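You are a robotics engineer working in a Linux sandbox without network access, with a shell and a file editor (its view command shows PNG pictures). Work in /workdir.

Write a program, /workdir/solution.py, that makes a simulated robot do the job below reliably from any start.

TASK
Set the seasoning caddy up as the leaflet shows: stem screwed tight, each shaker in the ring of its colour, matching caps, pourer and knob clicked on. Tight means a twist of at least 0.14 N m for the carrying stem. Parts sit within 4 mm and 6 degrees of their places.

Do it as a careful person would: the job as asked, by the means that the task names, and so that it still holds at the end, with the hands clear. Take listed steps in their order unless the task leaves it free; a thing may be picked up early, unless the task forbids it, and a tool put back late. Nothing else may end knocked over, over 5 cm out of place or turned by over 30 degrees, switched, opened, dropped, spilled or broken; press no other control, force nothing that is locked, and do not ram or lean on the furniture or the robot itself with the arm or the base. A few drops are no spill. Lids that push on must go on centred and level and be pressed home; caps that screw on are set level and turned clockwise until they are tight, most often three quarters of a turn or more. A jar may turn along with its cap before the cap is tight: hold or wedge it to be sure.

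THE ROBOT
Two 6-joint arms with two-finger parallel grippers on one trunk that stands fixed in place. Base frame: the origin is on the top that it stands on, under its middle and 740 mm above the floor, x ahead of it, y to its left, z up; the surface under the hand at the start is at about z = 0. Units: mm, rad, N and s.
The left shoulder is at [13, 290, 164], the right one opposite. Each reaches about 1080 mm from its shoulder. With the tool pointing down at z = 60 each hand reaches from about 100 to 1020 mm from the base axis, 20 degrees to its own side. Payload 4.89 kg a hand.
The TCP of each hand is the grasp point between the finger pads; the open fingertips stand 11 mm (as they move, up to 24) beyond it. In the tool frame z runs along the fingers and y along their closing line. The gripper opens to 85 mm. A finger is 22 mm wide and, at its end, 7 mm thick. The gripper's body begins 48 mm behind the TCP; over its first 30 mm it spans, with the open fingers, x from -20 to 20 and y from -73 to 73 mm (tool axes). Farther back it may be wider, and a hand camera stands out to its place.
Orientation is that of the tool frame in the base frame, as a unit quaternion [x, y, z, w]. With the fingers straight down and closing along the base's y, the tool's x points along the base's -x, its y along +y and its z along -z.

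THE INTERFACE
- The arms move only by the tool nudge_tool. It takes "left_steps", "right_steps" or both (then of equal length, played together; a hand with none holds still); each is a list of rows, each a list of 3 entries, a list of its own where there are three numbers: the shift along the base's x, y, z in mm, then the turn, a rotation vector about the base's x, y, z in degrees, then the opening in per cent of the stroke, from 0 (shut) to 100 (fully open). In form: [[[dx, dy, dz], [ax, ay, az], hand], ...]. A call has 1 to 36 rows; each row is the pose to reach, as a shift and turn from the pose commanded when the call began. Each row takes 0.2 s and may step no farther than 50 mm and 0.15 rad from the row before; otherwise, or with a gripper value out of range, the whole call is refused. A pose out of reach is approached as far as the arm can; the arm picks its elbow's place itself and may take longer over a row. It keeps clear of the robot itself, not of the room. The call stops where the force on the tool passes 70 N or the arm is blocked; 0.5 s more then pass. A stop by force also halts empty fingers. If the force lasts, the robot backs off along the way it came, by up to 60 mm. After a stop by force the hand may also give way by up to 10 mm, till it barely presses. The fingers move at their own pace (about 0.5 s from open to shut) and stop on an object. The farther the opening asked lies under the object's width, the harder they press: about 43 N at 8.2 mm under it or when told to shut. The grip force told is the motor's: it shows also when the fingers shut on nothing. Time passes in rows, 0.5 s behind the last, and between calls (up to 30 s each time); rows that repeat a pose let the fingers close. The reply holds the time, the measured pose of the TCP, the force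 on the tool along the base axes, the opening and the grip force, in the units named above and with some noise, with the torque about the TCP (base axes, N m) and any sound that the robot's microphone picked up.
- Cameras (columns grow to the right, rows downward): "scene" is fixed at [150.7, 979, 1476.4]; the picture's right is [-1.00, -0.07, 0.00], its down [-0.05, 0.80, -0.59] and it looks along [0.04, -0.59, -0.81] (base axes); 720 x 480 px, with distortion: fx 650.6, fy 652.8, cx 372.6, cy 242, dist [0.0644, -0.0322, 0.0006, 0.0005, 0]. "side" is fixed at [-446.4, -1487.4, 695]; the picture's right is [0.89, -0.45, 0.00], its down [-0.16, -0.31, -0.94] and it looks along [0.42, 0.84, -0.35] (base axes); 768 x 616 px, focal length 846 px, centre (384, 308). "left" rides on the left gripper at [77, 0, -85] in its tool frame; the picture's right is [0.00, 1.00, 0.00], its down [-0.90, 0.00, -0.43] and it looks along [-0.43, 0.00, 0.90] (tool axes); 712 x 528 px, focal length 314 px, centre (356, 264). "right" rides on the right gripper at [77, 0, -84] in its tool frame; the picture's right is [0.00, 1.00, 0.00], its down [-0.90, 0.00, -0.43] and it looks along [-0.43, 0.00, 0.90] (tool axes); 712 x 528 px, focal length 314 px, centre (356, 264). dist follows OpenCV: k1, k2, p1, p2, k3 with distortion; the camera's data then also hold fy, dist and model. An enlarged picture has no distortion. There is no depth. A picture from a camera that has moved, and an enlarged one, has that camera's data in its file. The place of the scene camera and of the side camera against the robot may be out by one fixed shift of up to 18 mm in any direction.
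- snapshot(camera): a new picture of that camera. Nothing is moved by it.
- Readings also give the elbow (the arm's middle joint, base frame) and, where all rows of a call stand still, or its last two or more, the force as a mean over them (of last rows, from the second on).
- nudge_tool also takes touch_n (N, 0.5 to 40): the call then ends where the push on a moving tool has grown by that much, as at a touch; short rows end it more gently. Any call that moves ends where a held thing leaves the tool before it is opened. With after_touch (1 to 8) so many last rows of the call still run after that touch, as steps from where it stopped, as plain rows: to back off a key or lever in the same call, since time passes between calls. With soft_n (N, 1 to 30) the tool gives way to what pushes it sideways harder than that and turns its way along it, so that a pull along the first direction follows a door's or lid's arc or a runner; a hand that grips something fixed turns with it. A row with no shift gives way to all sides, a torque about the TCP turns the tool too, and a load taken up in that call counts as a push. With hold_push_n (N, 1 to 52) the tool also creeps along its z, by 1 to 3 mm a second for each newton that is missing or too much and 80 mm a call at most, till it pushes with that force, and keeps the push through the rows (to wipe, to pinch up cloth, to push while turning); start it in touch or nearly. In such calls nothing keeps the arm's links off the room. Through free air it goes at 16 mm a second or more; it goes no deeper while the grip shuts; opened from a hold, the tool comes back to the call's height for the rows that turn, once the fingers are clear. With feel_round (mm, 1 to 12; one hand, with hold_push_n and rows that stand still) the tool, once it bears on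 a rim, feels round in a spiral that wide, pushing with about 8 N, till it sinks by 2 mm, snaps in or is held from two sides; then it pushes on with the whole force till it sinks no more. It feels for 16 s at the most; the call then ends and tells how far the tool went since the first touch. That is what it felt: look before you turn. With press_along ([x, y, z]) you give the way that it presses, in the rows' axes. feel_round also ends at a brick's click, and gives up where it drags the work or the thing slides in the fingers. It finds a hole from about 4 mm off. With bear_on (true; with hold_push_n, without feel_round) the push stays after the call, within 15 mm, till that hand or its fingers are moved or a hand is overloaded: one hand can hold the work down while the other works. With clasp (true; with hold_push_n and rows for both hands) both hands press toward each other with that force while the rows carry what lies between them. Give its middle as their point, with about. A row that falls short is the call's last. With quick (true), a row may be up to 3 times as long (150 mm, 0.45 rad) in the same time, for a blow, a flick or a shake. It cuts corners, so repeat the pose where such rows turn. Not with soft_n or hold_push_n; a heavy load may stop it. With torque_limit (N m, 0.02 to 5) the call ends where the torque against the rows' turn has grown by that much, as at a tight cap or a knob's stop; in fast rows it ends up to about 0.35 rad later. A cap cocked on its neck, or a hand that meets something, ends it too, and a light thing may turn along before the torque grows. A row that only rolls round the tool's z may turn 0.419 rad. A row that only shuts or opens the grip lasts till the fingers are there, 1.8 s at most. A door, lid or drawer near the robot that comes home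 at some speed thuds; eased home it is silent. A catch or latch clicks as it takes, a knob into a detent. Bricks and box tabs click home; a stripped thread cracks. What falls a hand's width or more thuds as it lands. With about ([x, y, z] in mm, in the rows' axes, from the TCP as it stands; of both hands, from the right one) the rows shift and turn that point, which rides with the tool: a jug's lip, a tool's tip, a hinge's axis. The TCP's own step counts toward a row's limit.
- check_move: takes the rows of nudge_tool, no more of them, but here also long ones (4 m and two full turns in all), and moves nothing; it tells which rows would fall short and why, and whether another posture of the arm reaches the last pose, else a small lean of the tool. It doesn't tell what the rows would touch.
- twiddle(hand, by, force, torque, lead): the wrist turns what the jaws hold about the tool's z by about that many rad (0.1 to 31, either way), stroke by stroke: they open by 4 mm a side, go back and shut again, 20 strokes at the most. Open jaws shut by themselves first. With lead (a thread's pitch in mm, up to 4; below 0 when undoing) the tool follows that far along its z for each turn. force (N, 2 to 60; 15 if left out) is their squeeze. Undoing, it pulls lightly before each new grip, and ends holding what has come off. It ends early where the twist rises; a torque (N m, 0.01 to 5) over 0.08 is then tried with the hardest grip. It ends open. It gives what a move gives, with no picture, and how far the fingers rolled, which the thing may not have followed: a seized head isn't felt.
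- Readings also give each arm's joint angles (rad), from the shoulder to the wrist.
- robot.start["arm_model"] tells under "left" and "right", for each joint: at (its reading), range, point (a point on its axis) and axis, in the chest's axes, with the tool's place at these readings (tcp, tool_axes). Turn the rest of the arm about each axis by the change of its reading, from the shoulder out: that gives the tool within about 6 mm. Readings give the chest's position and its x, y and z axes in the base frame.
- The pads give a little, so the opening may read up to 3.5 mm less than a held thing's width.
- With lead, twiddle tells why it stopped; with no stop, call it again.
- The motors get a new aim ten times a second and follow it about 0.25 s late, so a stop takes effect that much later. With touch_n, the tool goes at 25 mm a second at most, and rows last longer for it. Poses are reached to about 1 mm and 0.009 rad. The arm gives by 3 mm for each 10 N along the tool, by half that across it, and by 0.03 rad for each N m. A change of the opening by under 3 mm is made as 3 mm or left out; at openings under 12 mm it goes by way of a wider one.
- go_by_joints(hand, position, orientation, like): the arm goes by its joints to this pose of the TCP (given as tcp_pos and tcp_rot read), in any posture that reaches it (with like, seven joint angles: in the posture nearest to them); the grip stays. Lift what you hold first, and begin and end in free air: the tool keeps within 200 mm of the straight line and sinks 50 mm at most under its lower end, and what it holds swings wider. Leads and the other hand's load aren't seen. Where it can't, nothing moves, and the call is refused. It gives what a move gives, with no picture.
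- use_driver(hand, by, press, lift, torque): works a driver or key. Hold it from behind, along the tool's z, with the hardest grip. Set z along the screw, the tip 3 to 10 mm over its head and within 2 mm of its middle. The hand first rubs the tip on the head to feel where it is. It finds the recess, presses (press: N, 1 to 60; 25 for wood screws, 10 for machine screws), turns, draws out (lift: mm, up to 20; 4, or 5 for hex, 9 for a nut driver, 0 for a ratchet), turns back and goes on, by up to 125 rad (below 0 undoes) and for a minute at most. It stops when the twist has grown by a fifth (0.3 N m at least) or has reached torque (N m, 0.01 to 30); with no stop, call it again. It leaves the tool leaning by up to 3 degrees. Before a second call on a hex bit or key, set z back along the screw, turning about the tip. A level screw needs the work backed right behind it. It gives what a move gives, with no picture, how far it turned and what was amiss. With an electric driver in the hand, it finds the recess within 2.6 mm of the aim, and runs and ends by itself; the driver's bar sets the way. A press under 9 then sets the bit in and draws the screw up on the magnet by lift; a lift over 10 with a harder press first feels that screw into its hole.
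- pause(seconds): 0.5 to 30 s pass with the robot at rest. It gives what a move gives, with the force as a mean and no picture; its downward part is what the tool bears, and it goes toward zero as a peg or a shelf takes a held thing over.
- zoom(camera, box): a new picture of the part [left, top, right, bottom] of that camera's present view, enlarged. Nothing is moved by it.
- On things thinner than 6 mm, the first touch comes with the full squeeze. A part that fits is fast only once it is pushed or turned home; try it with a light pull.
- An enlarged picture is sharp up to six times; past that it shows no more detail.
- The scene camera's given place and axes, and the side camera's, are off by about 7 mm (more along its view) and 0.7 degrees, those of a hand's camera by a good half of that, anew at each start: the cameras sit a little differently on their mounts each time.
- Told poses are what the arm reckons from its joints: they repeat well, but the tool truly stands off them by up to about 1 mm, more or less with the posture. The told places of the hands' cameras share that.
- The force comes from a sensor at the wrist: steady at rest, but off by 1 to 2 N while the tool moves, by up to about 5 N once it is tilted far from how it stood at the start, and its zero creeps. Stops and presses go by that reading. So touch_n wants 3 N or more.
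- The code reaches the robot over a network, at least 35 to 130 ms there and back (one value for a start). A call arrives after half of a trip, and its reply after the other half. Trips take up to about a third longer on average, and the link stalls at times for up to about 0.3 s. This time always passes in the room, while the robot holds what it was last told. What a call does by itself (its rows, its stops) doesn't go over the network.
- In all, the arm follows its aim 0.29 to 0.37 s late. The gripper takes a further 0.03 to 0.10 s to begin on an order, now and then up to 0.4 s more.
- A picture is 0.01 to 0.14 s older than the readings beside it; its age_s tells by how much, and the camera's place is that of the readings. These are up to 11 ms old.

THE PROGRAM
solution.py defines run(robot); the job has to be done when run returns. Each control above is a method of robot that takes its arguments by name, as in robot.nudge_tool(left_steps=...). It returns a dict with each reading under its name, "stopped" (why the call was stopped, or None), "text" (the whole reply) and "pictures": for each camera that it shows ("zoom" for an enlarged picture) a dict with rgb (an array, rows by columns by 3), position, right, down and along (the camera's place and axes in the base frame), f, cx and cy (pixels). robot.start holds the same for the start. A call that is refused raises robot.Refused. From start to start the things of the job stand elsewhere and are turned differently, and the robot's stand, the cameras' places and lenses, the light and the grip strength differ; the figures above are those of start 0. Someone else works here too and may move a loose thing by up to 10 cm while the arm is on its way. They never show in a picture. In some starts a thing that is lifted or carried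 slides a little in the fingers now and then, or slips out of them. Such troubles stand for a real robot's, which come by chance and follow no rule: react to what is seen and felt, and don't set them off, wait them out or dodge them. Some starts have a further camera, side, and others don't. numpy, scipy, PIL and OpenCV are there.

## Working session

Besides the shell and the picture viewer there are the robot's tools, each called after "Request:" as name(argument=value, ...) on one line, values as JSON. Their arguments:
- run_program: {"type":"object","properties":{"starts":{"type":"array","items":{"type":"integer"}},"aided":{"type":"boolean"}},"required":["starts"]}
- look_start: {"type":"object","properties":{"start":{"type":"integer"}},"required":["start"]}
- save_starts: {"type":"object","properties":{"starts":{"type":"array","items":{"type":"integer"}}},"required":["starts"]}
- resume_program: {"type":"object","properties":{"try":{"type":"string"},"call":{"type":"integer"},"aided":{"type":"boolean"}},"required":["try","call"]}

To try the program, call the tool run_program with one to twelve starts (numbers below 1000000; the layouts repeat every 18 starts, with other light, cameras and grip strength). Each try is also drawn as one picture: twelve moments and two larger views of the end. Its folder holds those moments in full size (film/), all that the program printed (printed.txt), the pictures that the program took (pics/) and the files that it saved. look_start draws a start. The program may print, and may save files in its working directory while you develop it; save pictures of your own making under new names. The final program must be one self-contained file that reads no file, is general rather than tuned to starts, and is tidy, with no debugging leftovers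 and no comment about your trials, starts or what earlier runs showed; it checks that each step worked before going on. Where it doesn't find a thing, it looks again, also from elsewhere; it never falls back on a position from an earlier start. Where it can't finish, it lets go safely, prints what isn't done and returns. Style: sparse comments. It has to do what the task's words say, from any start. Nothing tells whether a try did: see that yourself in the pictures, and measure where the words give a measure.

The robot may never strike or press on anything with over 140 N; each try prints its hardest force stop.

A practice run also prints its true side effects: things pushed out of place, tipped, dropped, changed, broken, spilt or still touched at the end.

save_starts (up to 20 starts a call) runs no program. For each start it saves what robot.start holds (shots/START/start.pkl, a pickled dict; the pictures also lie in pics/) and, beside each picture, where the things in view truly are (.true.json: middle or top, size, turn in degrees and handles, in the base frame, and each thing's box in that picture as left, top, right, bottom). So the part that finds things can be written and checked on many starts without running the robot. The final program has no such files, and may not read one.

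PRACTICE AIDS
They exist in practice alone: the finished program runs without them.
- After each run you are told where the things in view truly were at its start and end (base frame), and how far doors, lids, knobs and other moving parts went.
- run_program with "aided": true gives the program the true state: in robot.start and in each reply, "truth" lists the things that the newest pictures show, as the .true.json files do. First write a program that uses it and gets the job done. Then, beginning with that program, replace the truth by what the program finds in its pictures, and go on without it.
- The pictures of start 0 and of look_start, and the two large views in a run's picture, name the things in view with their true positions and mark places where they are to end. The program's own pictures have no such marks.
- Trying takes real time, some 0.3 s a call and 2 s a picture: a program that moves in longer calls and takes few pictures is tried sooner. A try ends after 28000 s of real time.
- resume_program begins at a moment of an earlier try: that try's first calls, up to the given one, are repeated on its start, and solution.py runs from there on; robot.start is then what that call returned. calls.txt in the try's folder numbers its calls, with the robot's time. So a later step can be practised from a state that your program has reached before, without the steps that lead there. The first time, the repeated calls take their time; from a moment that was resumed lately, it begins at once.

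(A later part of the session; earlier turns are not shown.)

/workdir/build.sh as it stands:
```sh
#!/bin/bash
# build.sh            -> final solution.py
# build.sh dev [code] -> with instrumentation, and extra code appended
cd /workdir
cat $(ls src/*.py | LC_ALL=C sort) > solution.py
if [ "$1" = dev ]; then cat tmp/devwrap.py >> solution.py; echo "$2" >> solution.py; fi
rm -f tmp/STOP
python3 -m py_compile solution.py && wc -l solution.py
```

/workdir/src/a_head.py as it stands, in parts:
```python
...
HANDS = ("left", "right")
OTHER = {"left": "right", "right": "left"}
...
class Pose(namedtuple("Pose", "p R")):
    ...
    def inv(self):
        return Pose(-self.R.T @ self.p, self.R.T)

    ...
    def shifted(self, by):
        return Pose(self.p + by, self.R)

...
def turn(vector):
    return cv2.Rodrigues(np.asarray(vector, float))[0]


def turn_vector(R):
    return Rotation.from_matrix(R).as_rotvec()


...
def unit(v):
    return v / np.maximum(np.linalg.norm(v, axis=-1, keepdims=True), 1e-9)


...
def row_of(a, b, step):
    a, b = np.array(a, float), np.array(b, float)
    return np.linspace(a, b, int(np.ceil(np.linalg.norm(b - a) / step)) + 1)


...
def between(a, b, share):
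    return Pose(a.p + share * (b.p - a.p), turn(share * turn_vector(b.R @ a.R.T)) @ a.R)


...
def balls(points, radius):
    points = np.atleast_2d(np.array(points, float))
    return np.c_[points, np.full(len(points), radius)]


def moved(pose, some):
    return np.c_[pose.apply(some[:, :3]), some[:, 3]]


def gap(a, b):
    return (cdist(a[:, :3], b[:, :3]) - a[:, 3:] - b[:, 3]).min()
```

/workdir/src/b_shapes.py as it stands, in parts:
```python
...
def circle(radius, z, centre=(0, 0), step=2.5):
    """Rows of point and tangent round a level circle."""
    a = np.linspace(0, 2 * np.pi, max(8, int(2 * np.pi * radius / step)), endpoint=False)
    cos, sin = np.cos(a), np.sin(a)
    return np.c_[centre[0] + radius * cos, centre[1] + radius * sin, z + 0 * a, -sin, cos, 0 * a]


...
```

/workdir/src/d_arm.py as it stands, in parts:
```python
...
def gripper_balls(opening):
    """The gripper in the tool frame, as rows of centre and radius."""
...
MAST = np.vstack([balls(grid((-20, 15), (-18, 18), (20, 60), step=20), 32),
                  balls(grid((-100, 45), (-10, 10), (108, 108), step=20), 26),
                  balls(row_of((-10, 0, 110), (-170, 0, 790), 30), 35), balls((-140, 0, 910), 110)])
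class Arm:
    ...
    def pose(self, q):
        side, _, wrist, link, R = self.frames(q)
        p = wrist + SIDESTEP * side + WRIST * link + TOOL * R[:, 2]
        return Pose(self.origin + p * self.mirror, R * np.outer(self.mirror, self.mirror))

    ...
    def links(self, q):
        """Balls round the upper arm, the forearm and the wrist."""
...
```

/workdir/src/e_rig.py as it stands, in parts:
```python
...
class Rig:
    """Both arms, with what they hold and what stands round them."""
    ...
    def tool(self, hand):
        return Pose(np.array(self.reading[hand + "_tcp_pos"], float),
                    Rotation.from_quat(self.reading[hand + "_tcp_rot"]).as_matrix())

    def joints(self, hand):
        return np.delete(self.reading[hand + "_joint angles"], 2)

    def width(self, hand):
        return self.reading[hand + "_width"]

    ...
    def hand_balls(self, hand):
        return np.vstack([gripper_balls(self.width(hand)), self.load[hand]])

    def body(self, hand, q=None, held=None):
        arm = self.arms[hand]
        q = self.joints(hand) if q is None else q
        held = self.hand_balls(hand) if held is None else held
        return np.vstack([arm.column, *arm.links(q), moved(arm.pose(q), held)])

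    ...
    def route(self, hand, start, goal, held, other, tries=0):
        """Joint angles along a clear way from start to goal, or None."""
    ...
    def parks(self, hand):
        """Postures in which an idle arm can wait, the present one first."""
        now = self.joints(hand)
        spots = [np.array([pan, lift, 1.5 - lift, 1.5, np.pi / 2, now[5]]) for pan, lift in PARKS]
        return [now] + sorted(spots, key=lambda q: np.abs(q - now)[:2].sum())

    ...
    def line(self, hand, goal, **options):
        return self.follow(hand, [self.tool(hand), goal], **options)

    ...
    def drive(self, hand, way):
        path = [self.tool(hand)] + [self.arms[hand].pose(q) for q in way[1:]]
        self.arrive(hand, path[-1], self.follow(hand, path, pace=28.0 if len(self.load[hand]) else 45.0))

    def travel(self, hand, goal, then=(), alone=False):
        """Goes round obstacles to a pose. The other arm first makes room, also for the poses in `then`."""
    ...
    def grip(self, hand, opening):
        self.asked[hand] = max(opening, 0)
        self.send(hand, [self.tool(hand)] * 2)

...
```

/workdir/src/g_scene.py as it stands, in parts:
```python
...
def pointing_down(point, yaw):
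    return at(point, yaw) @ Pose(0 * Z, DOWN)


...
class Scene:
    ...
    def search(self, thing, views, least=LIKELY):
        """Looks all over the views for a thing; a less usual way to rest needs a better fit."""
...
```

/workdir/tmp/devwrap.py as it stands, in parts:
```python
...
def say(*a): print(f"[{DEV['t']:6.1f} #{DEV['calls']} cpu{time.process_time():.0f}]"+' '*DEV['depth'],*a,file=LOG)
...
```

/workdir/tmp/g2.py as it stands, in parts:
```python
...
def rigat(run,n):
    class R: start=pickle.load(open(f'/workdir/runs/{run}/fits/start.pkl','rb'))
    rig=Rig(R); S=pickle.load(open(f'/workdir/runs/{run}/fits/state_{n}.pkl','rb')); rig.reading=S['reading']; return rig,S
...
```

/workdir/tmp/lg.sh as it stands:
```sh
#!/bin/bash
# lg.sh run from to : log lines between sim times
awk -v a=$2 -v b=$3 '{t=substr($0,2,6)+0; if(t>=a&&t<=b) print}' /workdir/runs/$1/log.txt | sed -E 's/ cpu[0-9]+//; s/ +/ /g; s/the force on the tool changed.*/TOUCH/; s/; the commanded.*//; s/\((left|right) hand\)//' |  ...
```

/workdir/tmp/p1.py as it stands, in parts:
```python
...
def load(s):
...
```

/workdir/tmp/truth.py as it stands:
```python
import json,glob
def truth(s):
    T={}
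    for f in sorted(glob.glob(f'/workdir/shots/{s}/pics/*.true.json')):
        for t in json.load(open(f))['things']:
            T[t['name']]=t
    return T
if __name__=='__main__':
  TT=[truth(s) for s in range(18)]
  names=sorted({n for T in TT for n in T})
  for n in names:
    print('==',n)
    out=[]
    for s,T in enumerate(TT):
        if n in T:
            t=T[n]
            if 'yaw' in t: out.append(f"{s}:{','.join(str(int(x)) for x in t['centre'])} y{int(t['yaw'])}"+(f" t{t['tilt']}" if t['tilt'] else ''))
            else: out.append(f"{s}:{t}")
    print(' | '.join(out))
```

```bash
cd /workdir && cat > tmp/hook_guard.py <<'E'
def HOOK(job):
    rig=job.rig; rng=np.random.default_rng(int(os.getcwd().split('start')[-1])); out=[]; t0=time.time()
    raw=rig.robot.r
    for hand in HANDS: rig.line(hand, Pose(rig.tool(hand).p*[1,1,0]+400*Z, rig.tool(hand).R))
    rig.floor=290
    def rgap(h,q,other,w):
        arm=rig.arms[h]; up,fo,wr=arm.links(q); end=moved(arm.pose(q),gripper_balls(w))
        return min(gap(np.vstack([end,up,fo,wr]),np.vstack([other,MAST])),gap(end,np.vstack([up,fo])),gap(np.vstack([end,wr,fo]),arm.column),gap(wr,up))
    for rnd in range(10):
        h=HANDS[rng.integers(2)]; o=OTHER[h]; sd=1 if h=='left' else -1; arm=rig.arms[h]
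        try:
            rig.travel(h,pointing_down((380,sd*330,400),0))
            if rnd%3<2:
                pk=rig.parks(o)[1:]; q=pk[rng.integers(len(pk))].copy(); q[5]=rng.uniform(-2,2)
                way=rig.route(o,rig.joints(o),q,rig.hand_balls(o),rig.body(h),50)
                if way is None: continue
                rig.drive(o,way)
            else:
                P=Pose(np.array([rng.uniform(250,450),-sd*rng.uniform(30,200),rng.uniform(340,400)]),turn(rng.normal(0,.4,3)*[1,1,0])@pointing_down(0*Z,rng.uniform(-2,2)).R)
                rig.travel(o,P,alone=True)
            w=float(rng.choice([4,40,68,85])); rig.grip(h,w); rig.grip(o,float(rng.choice([4,50,85])))
        except Trouble as e: say('skip',e); continue
        other=rig.body(o); now=rig.tool(h); q0=rig.joints(h); w=rig.width(h); n=0
        for trial in range(1500):
            if n>=22: break
            kind=rng.integers(4)
            if kind==0: p=rng.uniform((0,-560,20),(300,560,120))
            elif kind==1: p=np.r_[rig.arms[o].origin[:2]+rng.uniform((-60,-200),(220,200)),rng.uniform(20,150)]
            elif kind==2: p=np.r_[arm.origin[:2]+rng.uniform((-60,-260),(280,260)),rng.uniform(20,200)]
            else: p=rig.tool(o).p+rng.normal(0,130,3)
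            if p[2]<15: continue
            T=Pose(p,turn(rng.normal(0,.3,3)*[1,1,0])@pointing_down(0*Z,rng.uniform(-np.pi,np.pi)).R)
            q=arm.joints(T)
            if q is None or not -5<rgap(h,q,other,w)<6: continue
            S=None
            for _ in range(12):
                d=unit(rng.normal(0,1,3)+[.7,0,.7]); S=T.shifted(100*d); qs=arm.joints(S)
                if qs is not None and abs(qs[5]-q[5])<1 and rgap(h,qs,other,w)>60: break
                S=None
            if S is None: continue
            path=None
            for via in (None,(380,S.p[1]*.7,400),(330,S.p[1],330)):
                qv=None if via is None else arm.joints(Pose(np.array(via,float),S.R))
                if via is not None and qv is None: continue
                qq=np.linspace(q0,qs,9)[1:] if qv is None else np.vstack([np.linspace(q0,qv,5)[1:],np.linspace(qv,qs,5)[1:]])
                if all(rgap(h,x,other,w)>55 for x in qq): path=[arm.pose(x) for x in qq[:-1]]; break
            if path is None: continue
            path+=[between(S,T,s) for s in np.linspace(0,1,29)]
            if max(np.linalg.norm(turn_vector(P.R@now.R.T)) for P in path)>3.0: continue
            rows=[[(P.p-now.p).tolist(),np.degrees(turn_vector(P.R@now.R.T)).tolist(),float(np.clip(100*rig.asked[h]/85,0,100))] for P in path]
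            try: r=raw.check_move(**{h+'_steps':rows})
            except raw.Refused as e: say('ref',str(e)[:100]); continue
            n+=1
            out.append(dict(h=h,path=[tuple(P) for P in path],text=r['text'],qo=rig.joints(o),wo=rig.width(o),w=w))
            if len(out)<6: say(r['text'][:400])
        say('round',rnd,n,'real',round(time.time()-t0)); pickle.dump(out,open('guard.pkl','wb'))
    raise KeyboardInterrupt
E
./build.sh dev "$(cat tmp/hook_guard.py)"
```

```text
1992 solution.py
```

Request:
run_program(starts=[18,19,20,21])

```text
start 18: the program ran to its end; ended at 127 s after 258 calls; force stops 0; side effects: none; picture: runs/014_start18/film.png
truly, at the start (base frame, mm): caddy block middle [339.0, -89.0, 22.0], turned -33.0 degrees; paprika shaker middle [315.0, 160.0, 45.0], turned -96.0 degrees; pepper shaker middle [410.0, 146.0, 45.0], turned -123.0 degrees; garlic shaker middle [325.0, 266.0, 45.0], turned 120.0 degrees; salt shaker middle [104.0, 137.0, 37.0], turned -82.0 degrees; oil cruet middle [250.0, 357.0, 63.0], turned 169.0 degrees; measuring scoop middle [186.0, 286.0, 21.0], turned 177.0 degrees; red cap middle [263.0, -396.0, 16.0], turned -54.0 degrees; black cap middle [482.0, -316.0, 14.0], turned -138.0 degrees; yellow cap middle [174.0, -367.0, 8.0], turned 173.0 degrees; blue cap middle [347.0, -408.0, 16.0], turned 76.0 degrees; oil pourer middle [305.0, -495.0, 19.0], turned 93.0 degrees; carrying stem middle [423.0, -320.0, 70.0], turned -90.0 degrees; wooden knob middle [332.0, -308.0, 25.0], turned -25.0 degrees; caddy leaflet middle [628.0, -83.0, 133.0], turned -89.0 degrees; cap board middle [353.0, -400.0, 13.0], turned -90.0 degrees
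truly, at the end (base frame, mm): caddy block middle [339.0, -89.0, 22.0], turned -33.0 degrees; paprika shaker middle [315.0, 160.0, 45.0], turned -96.0 degrees; pepper shaker middle [410.0, 146.0, 45.0], turned -123.0 degrees; garlic shaker middle [325.0, 266.0, 45.0], turned 120.0 degrees; salt shaker middle [104.0, 137.0, 37.0], turned -82.0 degrees; oil cruet middle [250.0, 357.0, 63.0], turned 169.0 degrees; measuring scoop middle [186.0, 286.0, 21.0], turned 177.0 degrees; red cap middle [263.0, -396.0, 16.0], turned -54.0 degrees; black cap middle [482.0, -316.0, 14.0], turned -138.0 degrees; yellow cap middle [174.0, -367.0, 8.0], turned 173.0 degrees; blue cap middle [347.0, -408.0, 16.0], turned 76.0 degrees; oil pourer middle [305.0, -495.0, 19.0], turned 93.0 degrees; carrying stem middle [423.0, -320.0, 70.0], turned -90.0 degrees; wooden knob middle [332.0, -308.0, 25.0], turned -25.0 degrees; shaker board middle [323.0, 240.0, 4.0], turned -96.0 degrees; teal t-shirt middle [613.0, 408.0, 11.0], its own corners (two of the hem, then the upper outer ends) [[567.0, 565.0, 9.0], [659.0, 566.0, 10.0], [713.0, 463.0, 10.0], [512.0, 463.0, 10.0]], the middle of its top edge [612.0, 591.0, 2.0], 28% lying open

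start 19: the program ran to its end; ended at 124 s after 252 calls; force stops 0; side effects: none; picture: runs/014_start19/film.png
truly, at the start (base frame, mm): caddy block middle [282.0, -94.0, 22.0], turned -98.0 degrees; paprika shaker middle [317.0, 138.0, 45.0], turned -89.0 degrees; pepper shaker middle [333.0, 395.0, 37.0], turned -73.0 degrees; garlic shaker middle [293.0, 224.0, 45.0], turned -6.0 degrees; salt shaker middle [134.0, 142.0, 22.0], turned 92.0 degrees; oil cruet middle [423.0, 172.0, 63.0], turned 32.0 degrees; measuring scoop middle [227.0, 366.0, 20.0], turned -52.0 degrees; red cap middle [274.0, -441.0, 16.0], turned 8.0 degrees; black cap middle [110.0, -259.0, 8.0], turned -163.0 degrees; yellow cap middle [551.0, -353.0, 8.0], turned 148.0 degrees; blue cap middle [340.0, -382.0, 16.0], turned 93.0 degrees; oil pourer middle [249.0, -312.0, 19.0], turned -55.0 degrees; carrying stem middle [423.0, -320.0, 70.0], turned -90.0 degrees; wooden knob middle [429.0, -180.0, 17.0], turned -19.0 degrees; caddy leaflet middle [647.0, -45.0, 133.0], turned -88.0 degrees; cap board middle [353.0, -400.0, 13.0], turned -90.0 degrees
truly, at the end (base frame, mm): caddy block middle [282.0, -94.0, 22.0], turned -98.0 degrees; paprika shaker middle [317.0, 138.0, 45.0], turned -89.0 degrees; pepper shaker middle [333.0, 395.0, 37.0], turned -73.0 degrees; garlic shaker middle [293.0, 224.0, 45.0], turned -6.0 degrees; salt shaker middle [134.0, 142.0, 22.0], turned 92.0 degrees; oil cruet middle [423.0, 172.0, 63.0], turned 32.0 degrees; measuring scoop middle [227.0, 366.0, 20.0], turned -52.0 degrees; red cap middle [274.0, -441.0, 16.0], turned 8.0 degrees; black cap middle [110.0, -259.0, 8.0], turned -163.0 degrees; yellow cap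 middle [551.0, -353.0, 8.0], turned 148.0 degrees; blue cap middle [340.0, -382.0, 16.0], turned 93.0 degrees; oil pourer middle [249.0, -312.0, 19.0], turned -55.0 degrees; carrying stem middle [423.0, -320.0, 70.0], turned -90.0 degrees; wooden knob middle [429.0, -180.0, 17.0], turned -19.0 degrees; cap board middle [353.0, -400.0, 13.0], turned -90.0 degrees; towel middle [404.0, -631.0, 21.0], its own corners [[264.0, -612.0, 1.0], [397.0, -694.0, 3.0], [503.0, -547.0, 1.0], [388.0, -687.0, 21.0]], 20% lying open

start 20: the program ran to its end; ended at 138 s after 264 calls; force stops 0; side effects: none; picture: runs/014_start20/film.png
truly, at the start (base frame, mm): caddy block middle [278.0, 6.0, 22.0], turned -148.0 degrees; paprika shaker middle [321.0, 237.0, 45.0], turned -97.0 degrees; pepper shaker middle [431.0, 329.0, 45.0], turned 108.0 degrees; garlic shaker middle [326.0, 317.0, 45.0], turned -97.0 degrees; salt shaker middle [242.0, 252.0, 45.0], turned -97.0 degrees; oil cruet middle [522.0, 233.0, 24.0], turned 87.0 degrees; measuring scoop middle [361.0, 429.0, 24.0], turned -16.0 degrees; red cap middle [204.0, -289.0, 8.0], turned 145.0 degrees; black cap middle [450.0, -290.0, 16.0], turned 121.0 degrees; yellow cap middle [315.0, -361.0, 16.0], turned -15.0 degrees; blue cap middle [352.0, -267.0, 16.0], turned -18.0 degrees; oil pourer middle [198.0, -225.0, 11.0], turned -102.0 degrees; carrying stem middle [423.0, -220.0, 70.0], turned -90.0 degrees; wooden knob middle [528.0, -316.0, 17.0], turned 37.0 degrees; caddy leaflet middle [611.0, -16.0, 133.0], turned -95.0 degrees; teal t-shirt middle [613.0, 508.0, 11.0], its own corners (two of the hem, then the upper outer ends) [[567.0, 665.0, 9.0], [659.0, 665.0, 10.0],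 [713.0, 563.0, 10.0], [512.0, 563.0, 10.0]], the middle of its top edge [613.0, 691.0, 2.0], 28% lying open
truly, at the end (base frame, mm): caddy block middle [278.0, 6.0, 22.0], turned -148.0 degrees; paprika shaker middle [321.0, 237.0, 45.0], turned -97.0 degrees; pepper shaker middle [431.0, 329.0, 45.0], turned 108.0 degrees; garlic shaker middle [326.0, 317.0, 45.0], turned -97.0 degrees; salt shaker middle [242.0, 252.0, 45.0], turned -97.0 degrees; oil cruet middle [522.0, 233.0, 24.0], turned 87.0 degrees; measuring scoop middle [361.0, 429.0, 24.0], turned -16.0 degrees; red cap middle [204.0, -289.0, 8.0], turned 145.0 degrees; black cap middle [450.0, -290.0, 16.0], turned 121.0 degrees; yellow cap middle [315.0, -361.0, 16.0], turned -15.0 degrees; blue cap middle [352.0, -267.0, 16.0], turned -18.0 degrees; oil pourer middle [198.0, -225.0, 11.0], turned -102.0 degrees; carrying stem middle [423.0, -220.0, 70.0], turned -90.0 degrees; wooden knob middle [528.0, -316.0, 17.0], turned 37.0 degrees; shaker board middle [331.0, 316.0, 4.0], turned -97.0 degrees

start 21: the program ran to its end; ended at 123 s after 257 calls; force stops 0; side effects: none; picture: runs/014_start21/film.png
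truly, at the start (base frame, mm): caddy block middle [326.0, 73.0, 22.0], turned -91.0 degrees; paprika shaker middle [329.0, 314.0, 45.0], turned -93.0 degrees; pepper shaker middle [470.0, 262.0, 37.0], turned -2.0 degrees; garlic shaker middle [328.0, 394.0, 45.0], turned -93.0 degrees; salt shaker middle [132.0, 308.0, 22.0], turned 90.0 degrees; oil cruet middle [355.0, 509.0, 63.0], turned 180.0 degrees; measuring scoop middle [204.0, 426.0, 20.0], turned -32.0 degrees; red cap middle [245.0, -255.0, 14.0], turned -69.0 degrees; black cap middle [266.0, -185.0, 16.0], turned -4.0 degrees; yellow cap middle [201.0, -379.0, 8.0], turned -32.0 degrees; blue cap middle [364.0, -271.0, 16.0], turned 22.0 degrees; oil pourer middle [518.0, -239.0, 11.0], turned -14.0 degrees; carrying stem middle [443.0, -164.0, 70.0], turned -89.0 degrees; wooden knob middle [165.0, -106.0, 17.0], turned 89.0 degrees; caddy leaflet middle [633.0, 30.0, 133.0], turned -89.0 degrees; teal t-shirt middle [613.0, 558.0, 11.0], its own corners (two of the hem, then the upper outer ends) [[567.0, 715.0, 9.0], [659.0, 715.0, 10.0], [713.0, 613.0, 10.0], [512.0, 613.0, 10.0]], the middle of its top edge [613.0, 741.0, 2.0], 28% lying open
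truly, at the end (base frame, mm): caddy block middle [326.0, 73.0, 22.0], turned -91.0 degrees; paprika shaker middle [329.0, 314.0, 45.0], turned -93.0 degrees; pepper shaker middle [470.0, 262.0, 37.0], turned -2.0 degrees; garlic shaker middle [328.0, 394.0, 45.0], turned -93.0 degrees; salt shaker middle [132.0, 308.0, 22.0], turned 90.0 degrees; oil cruet middle [355.0, 509.0, 63.0], turned 180.0 degrees; measuring scoop middle [204.0, 426.0, 20.0], turned -32.0 degrees; red cap middle [245.0, -255.0, 14.0], turned -69.0 degrees; black cap middle [266.0, -185.0, 16.0], turned -4.0 degrees; yellow cap middle [201.0, -379.0, 8.0], turned -32.0 degrees; blue cap middle [364.0, -271.0, 16.0], turned 22.0 degrees; oil pourer middle [518.0, -239.0, 11.0], turned -14.0 degrees; carrying stem middle [443.0, -164.0, 70.0], turned -89.0 degrees; wooden knob middle [165.0, -106.0, 17.0], turned 89.0 degrees; towel middle [404.0, -481.0, 21.0], its own corners [[264.0, -462.0, 1.0], [397.0, -544.0, 3.0], [503.0, -397.0, 1.0], [388.0, -537.0, 22.0]], 21% lying open; shaker board middle [333.0, 394.0, 4.0], turned -93.0 degrees
```

```bash
cd /workdir; grep -v round runs/014_start18/log.txt | head -4 | cut -c1-420; cat > tmp/g3.py <<'E'
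exec(open('/workdir/tmp/env.py').read())
import re,collections
def data():
    out=[]
    for f in sorted(glob.glob('/workdir/runs/014_start*/guard.pkl')):
        class R: start=pickle.load(open(os.path.dirname(f)+'/fits/start.pkl','rb'))
        rig=Rig(R)
        for d in pickle.load(open(f,'rb')):
            m=re.search(r"row (\d+): (.*?);",d['text']); d['row']=int(m[1])-1 if m else None; d['why']=m[2] if m else 'free'; d['rig']=rig
            out.append(d)
    return out
def parts(arm,q,w):
    up,fo,wr=arm.links(q); return dict(col=arm.column,up=up,fore=fo,wr=wr,end=moved(arm.pose(q),gripper_balls(w)))
def gaps(d,i):
    rig,h=d['rig'],d['h']; q=rig.arms[h].joints(Pose(*d['path'][i]),False)
    A=parts(rig.arms[h],q,d['w']); B={'o'+k:v for k,v in parts(rig.arms[OTHER[h]],d['qo'],d['wo']).items()}; B['mast']=MAST
    G={f'{a}-{b}':gap(A[a],B[b]) for a in ('up','fore','wr','end') for b in B}
    for a,b in (('end','col'),('end','up'),('end','fore'),('wr','col'),('wr','up'),('fore','col')): G[f'{a}-{b}']=gap(A[a],A[b])
    return sorted(G.items(),key=lambda x:x[1])
if __name__=='__main__':
    D=data(); print(len(D),collections.Counter(d['why'] for d in D)); S=collections.defaultdict(list)
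    for d in D:
        i=d['row'] if d['row'] is not None else -1
        if d['row'] is not None and i<8: S['EARLY '+d['why'],gaps(d,i)[0][0]].append(gaps(d,i)[0][1]); continue
        g=gaps(d,i)[0]; S[d['why'][-14:],g[0]].append(g[1])
    for k,v in sorted(S.items()): print(k,len(v),np.percentile(v,[0,10,50,90,100]).round())
E
python3 tmp/g3.py
```

```text
[  11.3 #6 cpu1] right hand would fall short: row 31, 32, 33, 34, 35, 36 (row 31: the arm would meet the robot's body; short by 4.0 mm and 0.0 rad; no clear posture reaches the last pose from here; it does with the tool turned by [-0.157, 0.192, 0.087] rad about the base axes)
[  11.3 #6 cpu1] right hand would fall short: row 34, 35, 36 (row 34: the arm would meet the robot's body; short by 6.0 mm and 0.0 rad; no clear posture reaches the last pose from here; it does with the tool turned by [-0.105, -0.192, 0.122] rad about the base axes)
[  11.3 #6 cpu1] every row is in reach
[  11.3 #6 cpu1] every row is in reach
856 Counter({"the arm would meet the robot's body": 433, 'free': 250, 'the arm would meet the other arm': 129, 'joint 6 at its end (1 is at the shoulder)': 42, 'joint 3 at its end (1 is at the shoulder)': 1, "the arm can't take that pose from this posture": 1})
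(' the other arm', 'end-ocol') 18 [ 0.  5. 10. 17. 18.]
(' the other arm', 'end-oup') 78 [ 0.  4. 11. 19. 22.]
(' the other arm', 'end-owr') 6 [-5. -4. -1.  9. 16.]
(' the other arm', 'fore-oend') 1 [-4. -4. -4. -4. -4.]
(' the other arm', 'wr-ocol') 1 [13. 13. 13. 13. 13.]
(' the other arm', 'wr-oend') 10 [-5. -5. -2.  1.  3.]
(' the other arm', 'wr-oup') 11 [-3. -1.  4. 13. 16.]
(' the other arm', 'wr-owr') 3 [-5. -3.  4.  5.  5.]
('EARLY joint 3 at its end (1 is at the shoulder)', 'end-oend') 1 [66. 66. 66. 66. 66.]
('EARLY joint 6 at its end (1 is at the shoulder)', 'end-fore') 28 [ 62.  68.  92. 106. 113.]
('EARLY joint 6 at its end (1 is at the shoulder)', 'end-mast') 2 [67. 68. 69. 71. 71.]
('EARLY joint 6 at its end (1 is at the shoulder)', 'end-oend') 1 [96. 96. 96. 96. 96.]
('EARLY joint 6 at its end (1 is at the shoulder)', 'end-oup') 2 [ 78.  80.  89.  98. 100.]
('EARLY joint 6 at its end (1 is at the shoulder)', 'end-owr') 1 [80. 80. 80. 80. 80.]
('EARLY joint 6 at its end (1 is at the shoulder)', 'end-up') 1 [95. 95. 95. 95. 95.]
('EARLY joint 6 at its end (1 is at the shoulder)', 'up-mast') 2 [81. 82. 84. 86. 87.]
('EARLY joint 6 at its end (1 is at the shoulder)', 'wr-mast') 1 [65. 65. 65. 65. 65.]
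('EARLY joint 6 at its end (1 is at the shoulder)', 'wr-oend') 2 [76. 77. 81. 84. 85.]
('EARLY joint 6 at its end (1 is at the shoulder)', 'wr-oup') 1 [77. 77. 77. 77. 77.]
('EARLY joint 6 at its end (1 is at the shoulder)', 'wr-up') 1 [68. 68. 68. 68. 68.]
("EARLY the arm can't take that pose from this posture", 'end-fore') 1 [73. 73. 73. 73. 73.]
('EARLY the arm would meet the other arm', 'end-oend') 1 [67. 67. 67. 67. 67.]
("EARLY the arm would meet the robot's body", 'end-col') 1 [69. 69. 69. 69. 69.]
("EARLY the arm would meet the robot's body", 'end-up') 2 [62. 62. 63. 64. 64.]
("e robot's body", 'end-col') 14 [14. 14. 17. 29. 39.]
("e robot's body", 'end-mast') 2 [-4. -4. -3. -1. -1.]
("e robot's body", 'end-ocol') 7 [21. 22. 25. 31. 32.]
("e robot's body", 'end-up') 273 [-2.  6. 15. 22. 38.]
("e robot's body", 'up-mast') 16 [-10.  -3.   5.  17.  18.]
("e robot's body", 'wr-up') 118 [ 5.  8. 14. 18. 23.]
('free', 'end-mast') 103 [-5. -3.  0.  5.  6.]
('free', 'end-oend') 54 [-4. -3.  1.  5.  6.]
('free', 'end-oup') 3 [2. 3. 5. 5. 5.]
('free', 'end-owr') 14 [-4. -3.  1.  5.  6.]
('free', 'end-up') 3 [-2. -1.  2.  3.  3.]
('free', 'fore-oend') 1 [-3. -3. -3. -3. -3.]
('free', 'fore-owr') 1 [-3. -3. -3. -3. -3.]
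('free', 'up-mast') 19 [-5. -3.  0.  6.  6.]
('free', 'wr-mast') 8 [-4. -4. -1.  4.  4.]
('free', 'wr-oend') 24 [-4. -2.  2.  5.  5.]
('free', 'wr-oup') 6 [-5. -4.  0.  5.  6.]
('free', 'wr-owr') 14 [-4. -4.  2.  5.  5.]
```

```bash
cd /workdir && cat > tmp/g4.py <<'E'
exec(open('/workdir/tmp/g3.py').read().split("if __name__")[0])
D=data(); im=np.full((700,1500,3),255,np.uint8); k=2.2
axis=balls(row_of((0,0,-200),(0,0,0),3),0)
for d in D:
    if d['row'] is None or d['row']<8 or 'meet' not in d['why']: continue
    i=d['row']; g=gaps(d,i)
    if not g[0][0].startswith('end'): continue
    rig,h=d['rig'],d['h']; T=between(Pose(*d['path'][i-1]),Pose(*d['path'][i]),.5); q=rig.arms[h].joints(T,False)
    A=parts(rig.arms[h],q,d['w']); A.update({'o'+k:v for k,v in parts(rig.arms[OTHER[h]],d['qo'],d['wo']).items()}); A['mast']=MAST
    nm=g[0][0].split('-')[1]; B=moved(T.inv(),A[nm]); dd=cdist(axis[:,:3],B[:,:3])-B[:,3]; a,b=np.unravel_index(dd.argmin(),dd.shape)
    P=B[b,:3]+unit(axis[a,:3]-B[b,:3])*B[b,3]
    col={'up':(255,0,0),'col':(255,160,0),'oup':(0,0,255),'ocol':(0,180,0)}.get(nm,(0,0,0))
    for cx,cy,u,v in ((300,350,P[0],P[1]),(700,550,np.hypot(P[0],P[1]),P[2])):
        cv2.circle(im,(int(cx+k*u),int(cy+k*v)),3 if d['w']>50 else 2,col,-1 if d['w']>50 else 1)
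    cv2.circle(im,(int(1100+30*b),int(650-4*dd.min())),2,col,-1)
for r in (50,75,100): cv2.circle(im,(300,350),int(k*r),(180,180,180),1); cv2.line(im,(700+int(k*r),0),(700+int(k*r),700),(180,180,180)); cv2.line(im,(1080,650-4*r),(1500,650-4*r),(180,180,180))
cv2.line(im,(700,550),(1000,550),(0,0,0)); cv2.line(im,(700,0),(700,700),(0,0,0))
Image.fromarray(im).save('tmp/a.png')
E
python3 tmp/g4.py
```

```text
(no output)
```

View /workdir/tmp/a.png

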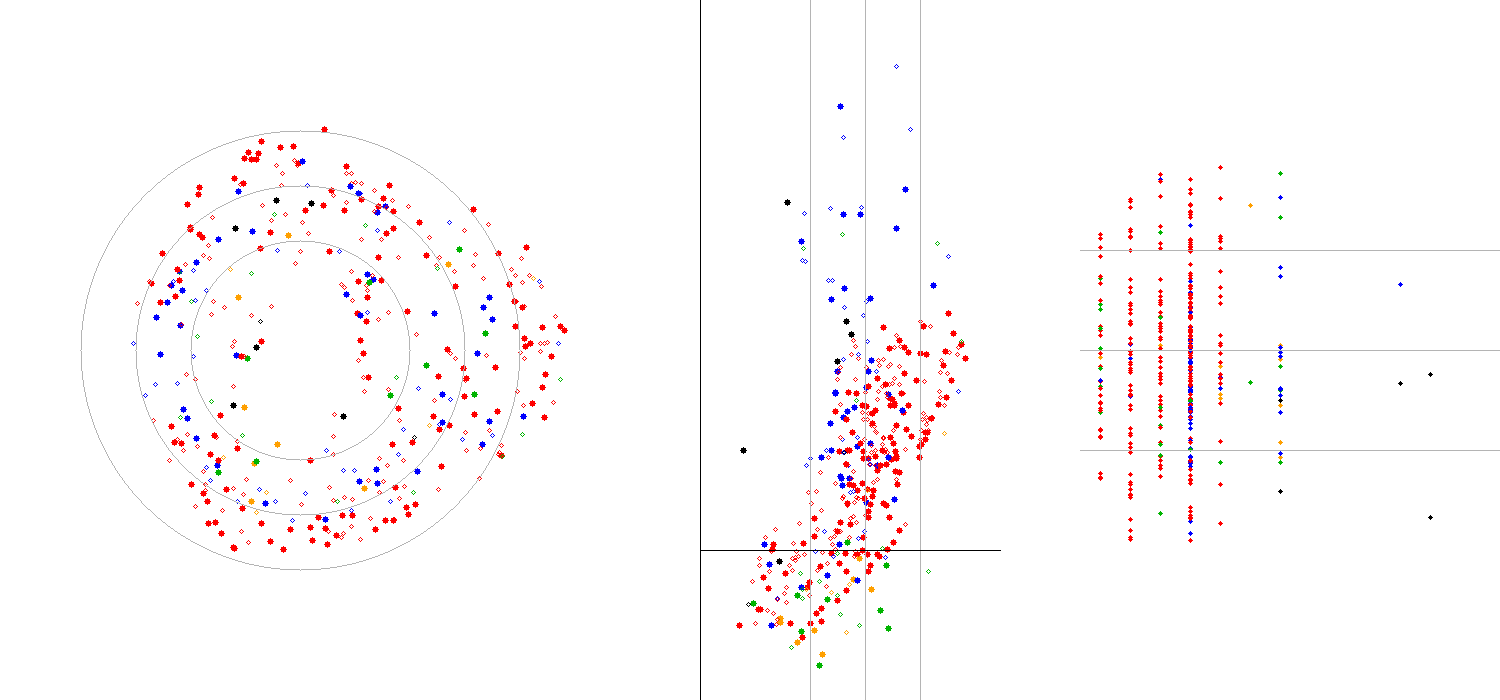

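```bash
cd /workdir && cat > tmp/g5.py <<'E'
exec(open('/workdir/tmp/g3.py').read().split("if __name__")[0])
D=data(); rows=[]
for d in D:
    if d['row'] is None or 'meet' not in d['why']: continue
    i=d['row']; g=gaps(d,i)
    rig,h=d['rig'],d['h']; T=Pose(*d['path'][i]); q=rig.arms[h].joints(T,False)
    if g[0][1]>21 or (g[0][0] in('end-col','end-ocol') and 'body' in d['why']):
        E=moved(T,gripper_balls(d['w'])); o=min((a.origin for a in rig.arms.values()),key=lambda o:np.linalg.norm(o-T.p))
        low=E[E[:,2]-E[:,3]<110]; s=''
        if len(low):
            r=np.hypot(*(low[:,:2]-o[:2]).T)-low[:,3]; j=r.argmin(); s=f'low r{r[j]:.0f} z{low[j,2]:.0f} dxy{(low[j,:2]-o[:2]).round()}'
        rows.append((g[0][1],f"{i} {h[0]} {d['why'][-5:]} w{d['w']:.0f} {g[0][0]}:{g[0][1]:.0f} {g[1][0]}:{g[1][1]:.0f} p{T.p.round()} {s}"))
for _,r in sorted(rows,reverse=True)[:50]: print(r)
E
python3 tmp/g5.py
```

```text
7 l  body w68 end-col:69 end-up:70 p[127. 256. 103.] low r138 z106 dxy[  69. -124.]
7 l r arm w68 end-oend:67 wr-owr:88 p[ 276. -243.  245.] 
7 r  body w4 end-up:64 end-col:75 p[  85. -580.  162.] 
7 r  body w40 end-up:62 end-col:67 p[  56. -590.  180.] 
18 l  body w40 end-col:39 end-up:40 p[145. 311.  68.] low r102 z72 dxy[ 61. -86.]
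22 r  body w41 end-up:38 end-col:39 p[  98. -542.   80.] low r102 z65 dxy[ 46. -95.]
27 l  body w40 end-ocol:32 end-oup:69 p[  76. -304.   73.] low r95 z65 dxy[-9. 99.]
24 l  body w85 end-col:31 end-up:40 p[142. 297.  21.] low r101 z50 dxy[ 51. -92.]
27 r  body w4 end-ocol:30 end-oup:50 p[ 93. 312.  76.] low r92 z61 dxy[ 25. -92.]
24 l  body w40 end-ocol:25 end-oup:67 p[ 180. -398.   67.] low r88 z70 dxy[89. 24.]
28 r  body w85 end-up:25 wr-up:27 p[ 165. -244.   53.] low r137 z100 dxy[ 59. 132.]
25 l  body w85 end-ocol:25 end-oup:69 p[ 116. -342.   73.] low r88 z77 dxy[83. 39.]
26 r  body w85 end-up:24 end-col:36 p[ 199. -457.   54.] low r98 z86 dxy[ 99. -26.]
27 l  body w85 end-up:24 wr-up:66 p[216. 581.  85.] low r187 z109 dxy[156. 112.]
27 r  body w40 end-up:24 end-col:82 p[  66. -223.  120.] low r161 z110 dxy[  3. 165.]
27 r  body w85 end-ocol:24 up-mast:65 p[ 46. 270.  58.] low r86 z85 dxy[ 82. -70.]
28 l  body w85 end-up:23 wr-up:64 p[129. 208.  96.] low r165 z110 dxy[  51. -162.]
26 l  body w40 end-up:23 end-col:84 p[271. 421. 119.] low r176 z107 dxy[180.  -1.]
24 l  body w68 end-up:23 end-col:72 p[162. 269.  61.] low r135 z112 dxy[  96. -105.]
28 l  body w3 end-up:23 wr-up:23 p[142. 333.  48.] low r92 z115 dxy[ 44. -89.]
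24 l  body w68 end-up:23 wr-up:41 p[  3. 673. 123.] low r213 z108 dxy[-47. 212.]
27 l  body w41 end-up:23 up-mast:32 p[240. 462. 140.] 
26 l  body w41 end-up:23 end-col:49 p[221. 412. 112.] low r145 z90 dxy[146. -25.]
29 r  body w4 wr-up:23 end-up:23 p[  98. -649.  129.] low r222 z112 dxy[  31. -224.]
23 r  body w85 end-ocol:23 wr-mast:76 p[ 91. 284.  61.] low r89 z79 dxy[  7. -93.]
28 r  body w4 end-up:22 end-col:78 p[  81. -260.  199.] 
31 l  body w40 end-up:22 end-col:69 p[205. 323. 166.] 
23 l  body w40 end-up:22 end-col:71 p[234. 429. 113.] low r149 z105 dxy[153. -12.]
28 l  body w68 end-up:22 end-col:96 p[275. 417. 117.] low r237 z90 dxy[241.  14.]
27 l  body w68 end-up:22 wr-up:77 p[166. 648. 125.] low r205 z113 dxy[ 84. 191.]
27 l r arm w85 end-oup:22 wr-oup:35 p[ 280. -525.   37.] low r170 z70 dxy[170. -53.]
26 l  body w68 end-up:22 wr-up:47 p[269. 369. 121.] low r169 z107 dxy[167. -45.]
23 r  body w4 end-up:22 wr-up:39 p[ 217. -466.   60.] low r134 z110 dxy[140. -21.]
30 r  body w85 end-up:22 end-col:47 p[ 196. -520.   91.] low r151 z94 dxy[145. -54.]
26 r  body w85 end-col:22 end-up:26 p[  91. -536.  212.] 
25 r  body w4 end-up:22 end-col:94 p[ 187. -535.  221.] 
30 l  body w68 end-up:22 up-mast:30 p[197. 535. 117.] low r131 z113 dxy[98. 93.]
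30 r  body w85 end-up:22 end-col:88 p[  21. -632.  119.] low r249 z95 dxy[ -64. -244.]
26 r  body w4 end-up:22 end-col:70 p[ 218. -425.  162.] 
29 l r arm w4 end-oup:22 wr-oup:64 p[ 243. -209.  142.] 
30 r  body w41 end-up:22 end-col:80 p[ 244. -453.  111.] low r153 z110 dxy[157. -15.]
29 r r arm w40 end-oup:22 end-ocol:25 p[147. 329. 119.] low r101 z108 dxy[ 57. -89.]
30 l  body w68 wr-up:22 end-up:25 p[271. 287.  62.] low r180 z112 dxy[ 148. -115.]
28 l  body w68 end-up:22 wr-up:76 p[195. 265.  72.] low r174 z114 dxy[ 107. -146.]
29 r  body w4 end-up:22 wr-up:32 p[ 240. -374.   26.] low r116 z115 dxy[134. -33.]
29 r  body w40 end-up:22 end-col:84 p[ 187. -583.  135.] low r220 z111 dxy[ 128. -183.]
28 r  body w85 end-up:22 end-col:59 p[ 229. -351.  192.] 
28 l  body w68 end-up:21 end-col:51 p[212. 377.  45.] low r118 z102 dxy[113. -55.]
31 r  body w41 end-up:21 end-col:32 p[ 195. -285.  106.] low r171 z109 dxy[110. 137.]
23 r  body w85 end-up:21 end-col:40 p[  24. -281.  174.] 
```

```bash
cd /workdir && cat > tmp/g6.py <<'E'
exec(open('/workdir/tmp/g3.py').read().split("if __name__")[0])
D=data()
def boxd(E,o,half=75.5,top=99): 
    d=np.maximum(np.abs(E[:,:3]-[o[0],o[1],top/2])-[half,half,top/2],0); return (np.linalg.norm(d,axis=1)-E[:,3]).min()
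B=[];F=[]
for d in D:
    if d['row'] is not None and ('meet' not in d['why'] or d['row']<8): continue
    rig,h=d['rig'],d['h']
    def bd(i):
        E=moved(Pose(*d['path'][i]),gripper_balls(d['w'])); return min(boxd(E,a.origin) for a in rig.arms.values())
    i=d['row']
    F.append(min(bd(j) for j in range(7,i if i else 36)))
    if i and bd(i)<24: B.append((round(bd(i-1)),round(bd(i)),gaps(d,i)[0][0],round(gaps(d,i)[0][1])))
print(sorted(B)); print(np.sort(F)[:25].round())
# free-side minima of other pairs
S=collections.defaultdict(list)
for d in D:
    i=d['row']
    if i is None or ('meet' in d['why'] and i>=8):
        for k,v in gaps(d,(i or 36)-1)[:2]: S[k].append(v)
print({k:np.percentile(v,[0,10]).round().tolist() for k,v in S.items() if len(v)>8})
exec(open('/workdir/tmp/g2.py').read().split("def parts")[0].split('\n',1)[1])
for run,n,h,p,w in (('013_start41',140,'right',[92,304.5,78.8],4),('013_start41',149,'right',[86,305.1,77.4],4),('013_start39',172,'right',[150.7,309,48],68),('013_start46',172,'right',[150.8,295.8,47.2],68),('013_start36',433,'left',[183.8,-368.8,40],68),('013_start47',232,'left',None,68),('013_start47',248,'left',None,68)):
    rig,S=rigat(run,n); T=rig.tool(h) if p is None else Pose(np.array(p),rig.tool(h).R)
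    print(run,n,min(boxd(moved(T,gripper_balls(float(w))),a.origin) for a in rig.arms.values()).round())
E
python3 tmp/g6.py; tmp/lg.sh 013_start43 420 460 150 | head -20;  tmp/lg.sh 013_start43 835 892 150 | head -30
```

```text
[(-14, -16, 'end-ocol', 24), (-4, -4, 'end-ocol', 11), (-4, -4, 'end-up', -2), (-4, -4, 'end-up', 8), (-4, -4, 'end-up', 12), (-4, -4, 'end-up', 12), (-4, -4, 'end-up', 18), (-4, -4, 'end-up', 23), (1, -2, 'end-ocol', 10), (3, 1, 'end-ocol', 18), (4, 3, 'end-col', 39), (6, 3, 'end-up', 5), (7, 3, 'end-ocol', 25), (7, 3, 'wr-up', 18), (8, 5, 'end-up', 4), (8, 6, 'end-oup', 22), (8, 6, 'end-up', 9), (8, 7, 'wr-up', 20), (9, 6, 'end-up', 6), (9, 7, 'end-up', 13), (10, 7, 'end-ocol', 16), (11, 8, 'end-ocol', 4), (11, 8, 'end-ocol', 21), (11, 9, 'end-col', 15), (11, 11, 'end-up', 11), (12, 9, 'end-up', 10), (12, 10, 'end-ocol', 25), (13, 10, 'end-up', 17), (13, 10, 'wr-ocol', 13), (13, 11, 'wr-up', 15), (14, 11, 'end-col', 31), (15, 12, 'end-up', 12), (15, 13, 'end-ocol', 23), (16, 14, 'end-ocol', 5), (17, 13, 'end-ocol', 30), (17, 13, 'end-up', 17), (17, 14, 'end-ocol', 11), (17, 14, 'end-up', 11), (18, 15, 'end-up', 9), (18, 15, 'end-up', 13), (18, 16, 'end-up', 9), (18, 16, 'end-up', 38), (18, 17, 'end-up', 2), (19, 15, 'up-mast', 5), (20, 19, 'end-ocol', 8), (21, 18, 'end-up', 12), (22, 19, 'end-ocol', 16), (22, 19, 'end-up', 5), (22, 19, 'end-up', 5), (23, 19, 'end-ocol', 32), (23, 20, 'end-up', 24), (23, 22, 'end-col', 17), (24, 21, 'end-col', 14), (24, 21, 'wr-oup', 1), (24, 23, 'end-up', 4), (24, 23, 'end-up', 17), (25, 22, 'wr-oend', -2), (25, 23, 'end-up', 17), (26, 23, 'end-up', 15)]
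[-14.  -4.  -4.  -4.  -4.  -4.  -4.  -4.   1.   3.   4.   6.   7.   7.   8.   8.   8.   8.   9.   9.  10.  11.  11.  11.  11.]
{'end-up': [-2.0, 9.0], 'wr-up': [8.0, 13.0], 'fore-col': [27.0, 28.0], 'end-mast': [-5.0, -3.0], 'wr-mast': [-4.0, 8.0], 'end-oup': [2.0, 7.0], 'wr-oend': [-4.0, -1.0], 'end-oend': [-4.0, -3.0], 'end-col': [13.0, 21.0], 'wr-oup': [-5.0, 4.0], 'up-mast': [-13.0, -2.0], 'end-fore': [59.0, 63.0], 'end-owr': [-4.0, -2.0], 'wr-owr': [-4.0, -1.0], 'end-ocol': [4.0, 8.0]}
013_start41 140 19.0
013_start41 149 19.0
013_start39 172 -1.0
013_start46 172 -1.0
013_start36 433 24.0
013_start47 232 33.0
013_start47 248 33.0
[ 426.0 #184] . l {'touch_n': 6} pos[81.2, 186.0, 63.0] F[0.4, 0.5, 0.2] w67.5 
[ 429.9 #186] place blue shaker
[ 433.7 #188] ~ blue shaker q0.37 d[-0.6 -0.1 -0.3] 0.3deg
[ 433.7 #188] ~ blue shaker q0.44 d[-0.1 0.8 -3. ] 23.2deg
[ 433.7 #188] aim blue shaker goal [210.2 -14.5 75.7] seat [ 0. -0. -0.1] in_hand [-14.2 -0.6 63.4] ax[ 40 -1 -92]
[ 435.9 #189] TROUBLE in travel left : the right arm did not arrive: None
[ 435.9 #189] recover 
[ 437.6 #190] place blue shaker
[ 438.8 #191] TROUBLE in travel left : the right arm did not arrive: None
[ 438.8 #191] recover 
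[ 440.6 #192] place blue shaker
[ 442.0 #193] TROUBLE in travel left : the right arm did not arrive: None
[ 442.0 #193] recover 
[ 443.7 #194] place blue shaker
[ 445.1 #195] TROUBLE in travel left : the right arm did not arrive: None
[ 445.1 #195] recover 
[ 446.8 #196] place blue shaker
[ 450.3 #198] ~ blue shaker q0.65 d[-1.5 -1.2 2.4] 23.3deg
[ 450.3 #198] ~ blue shaker q0.64 d[ 0. -0. 0.] 0.0deg
[ 450.3 #198] aim blue shaker goal [212.8 -3. 75.2] seat [ 0. 0. -0.3] in_hand [-0.4 -0.6 63.5] ax[ 0 0 -100]
[ 839.3 #440] . l {'touch_n': 6} pos[352.8, 445.9, 38.5] F[0.3, -0.4, 0.1] w36.3 
[ 842.9 #442] place scoop
[ 849.7 #443] TROUBLE in travel left : the left arm did not arrive: None
[ 849.7 #443] recover 
[ 849.7 #443] place scoop
[ 851.8 #445] ~ scoop q0.60 d[ 0.3 -0.4 3.3] 3.6deg
[ 851.8 #445] ~ scoop q0.64 d[-0.2 -0.6 2.3] 2.3deg
[ 851.8 #445] aim scoop goal [ 200.6 -159.9 51.5] seat [ 0. 0. -0.2] in_hand [50.4 0.4 61.8] ax[ 36 1 -93]
[ 851.8 #445] hand_over scoop
[ 851.8 #446] ~ scoop q0.65 d[-0.1 0.1 0.1] 0.4deg
[ 851.8 #446] set_down scoop
[ 876.4 #450] . l {'touch_n': 4} pos[277.4, -326.2, 47.4] F[0.6, -0.4, -0.1] w14.1 row 15 : TOUCH
[ 879.8 #452] pick scoop
[ 879.8 #452] access scoop left w32 op56 tilt0 lean0
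[ 886.0 #454] TROUBLE in travel left : the right arm did not arrive: None
[ 886.0 #454] recover 
[ 887.7 #455] pick scoop
[ 887.7 #455] access scoop left w12 op36 tilt15 lean15
[ 891.8 #456] TROUBLE in travel left : no clear way
[ 891.8 #456] recover 
```

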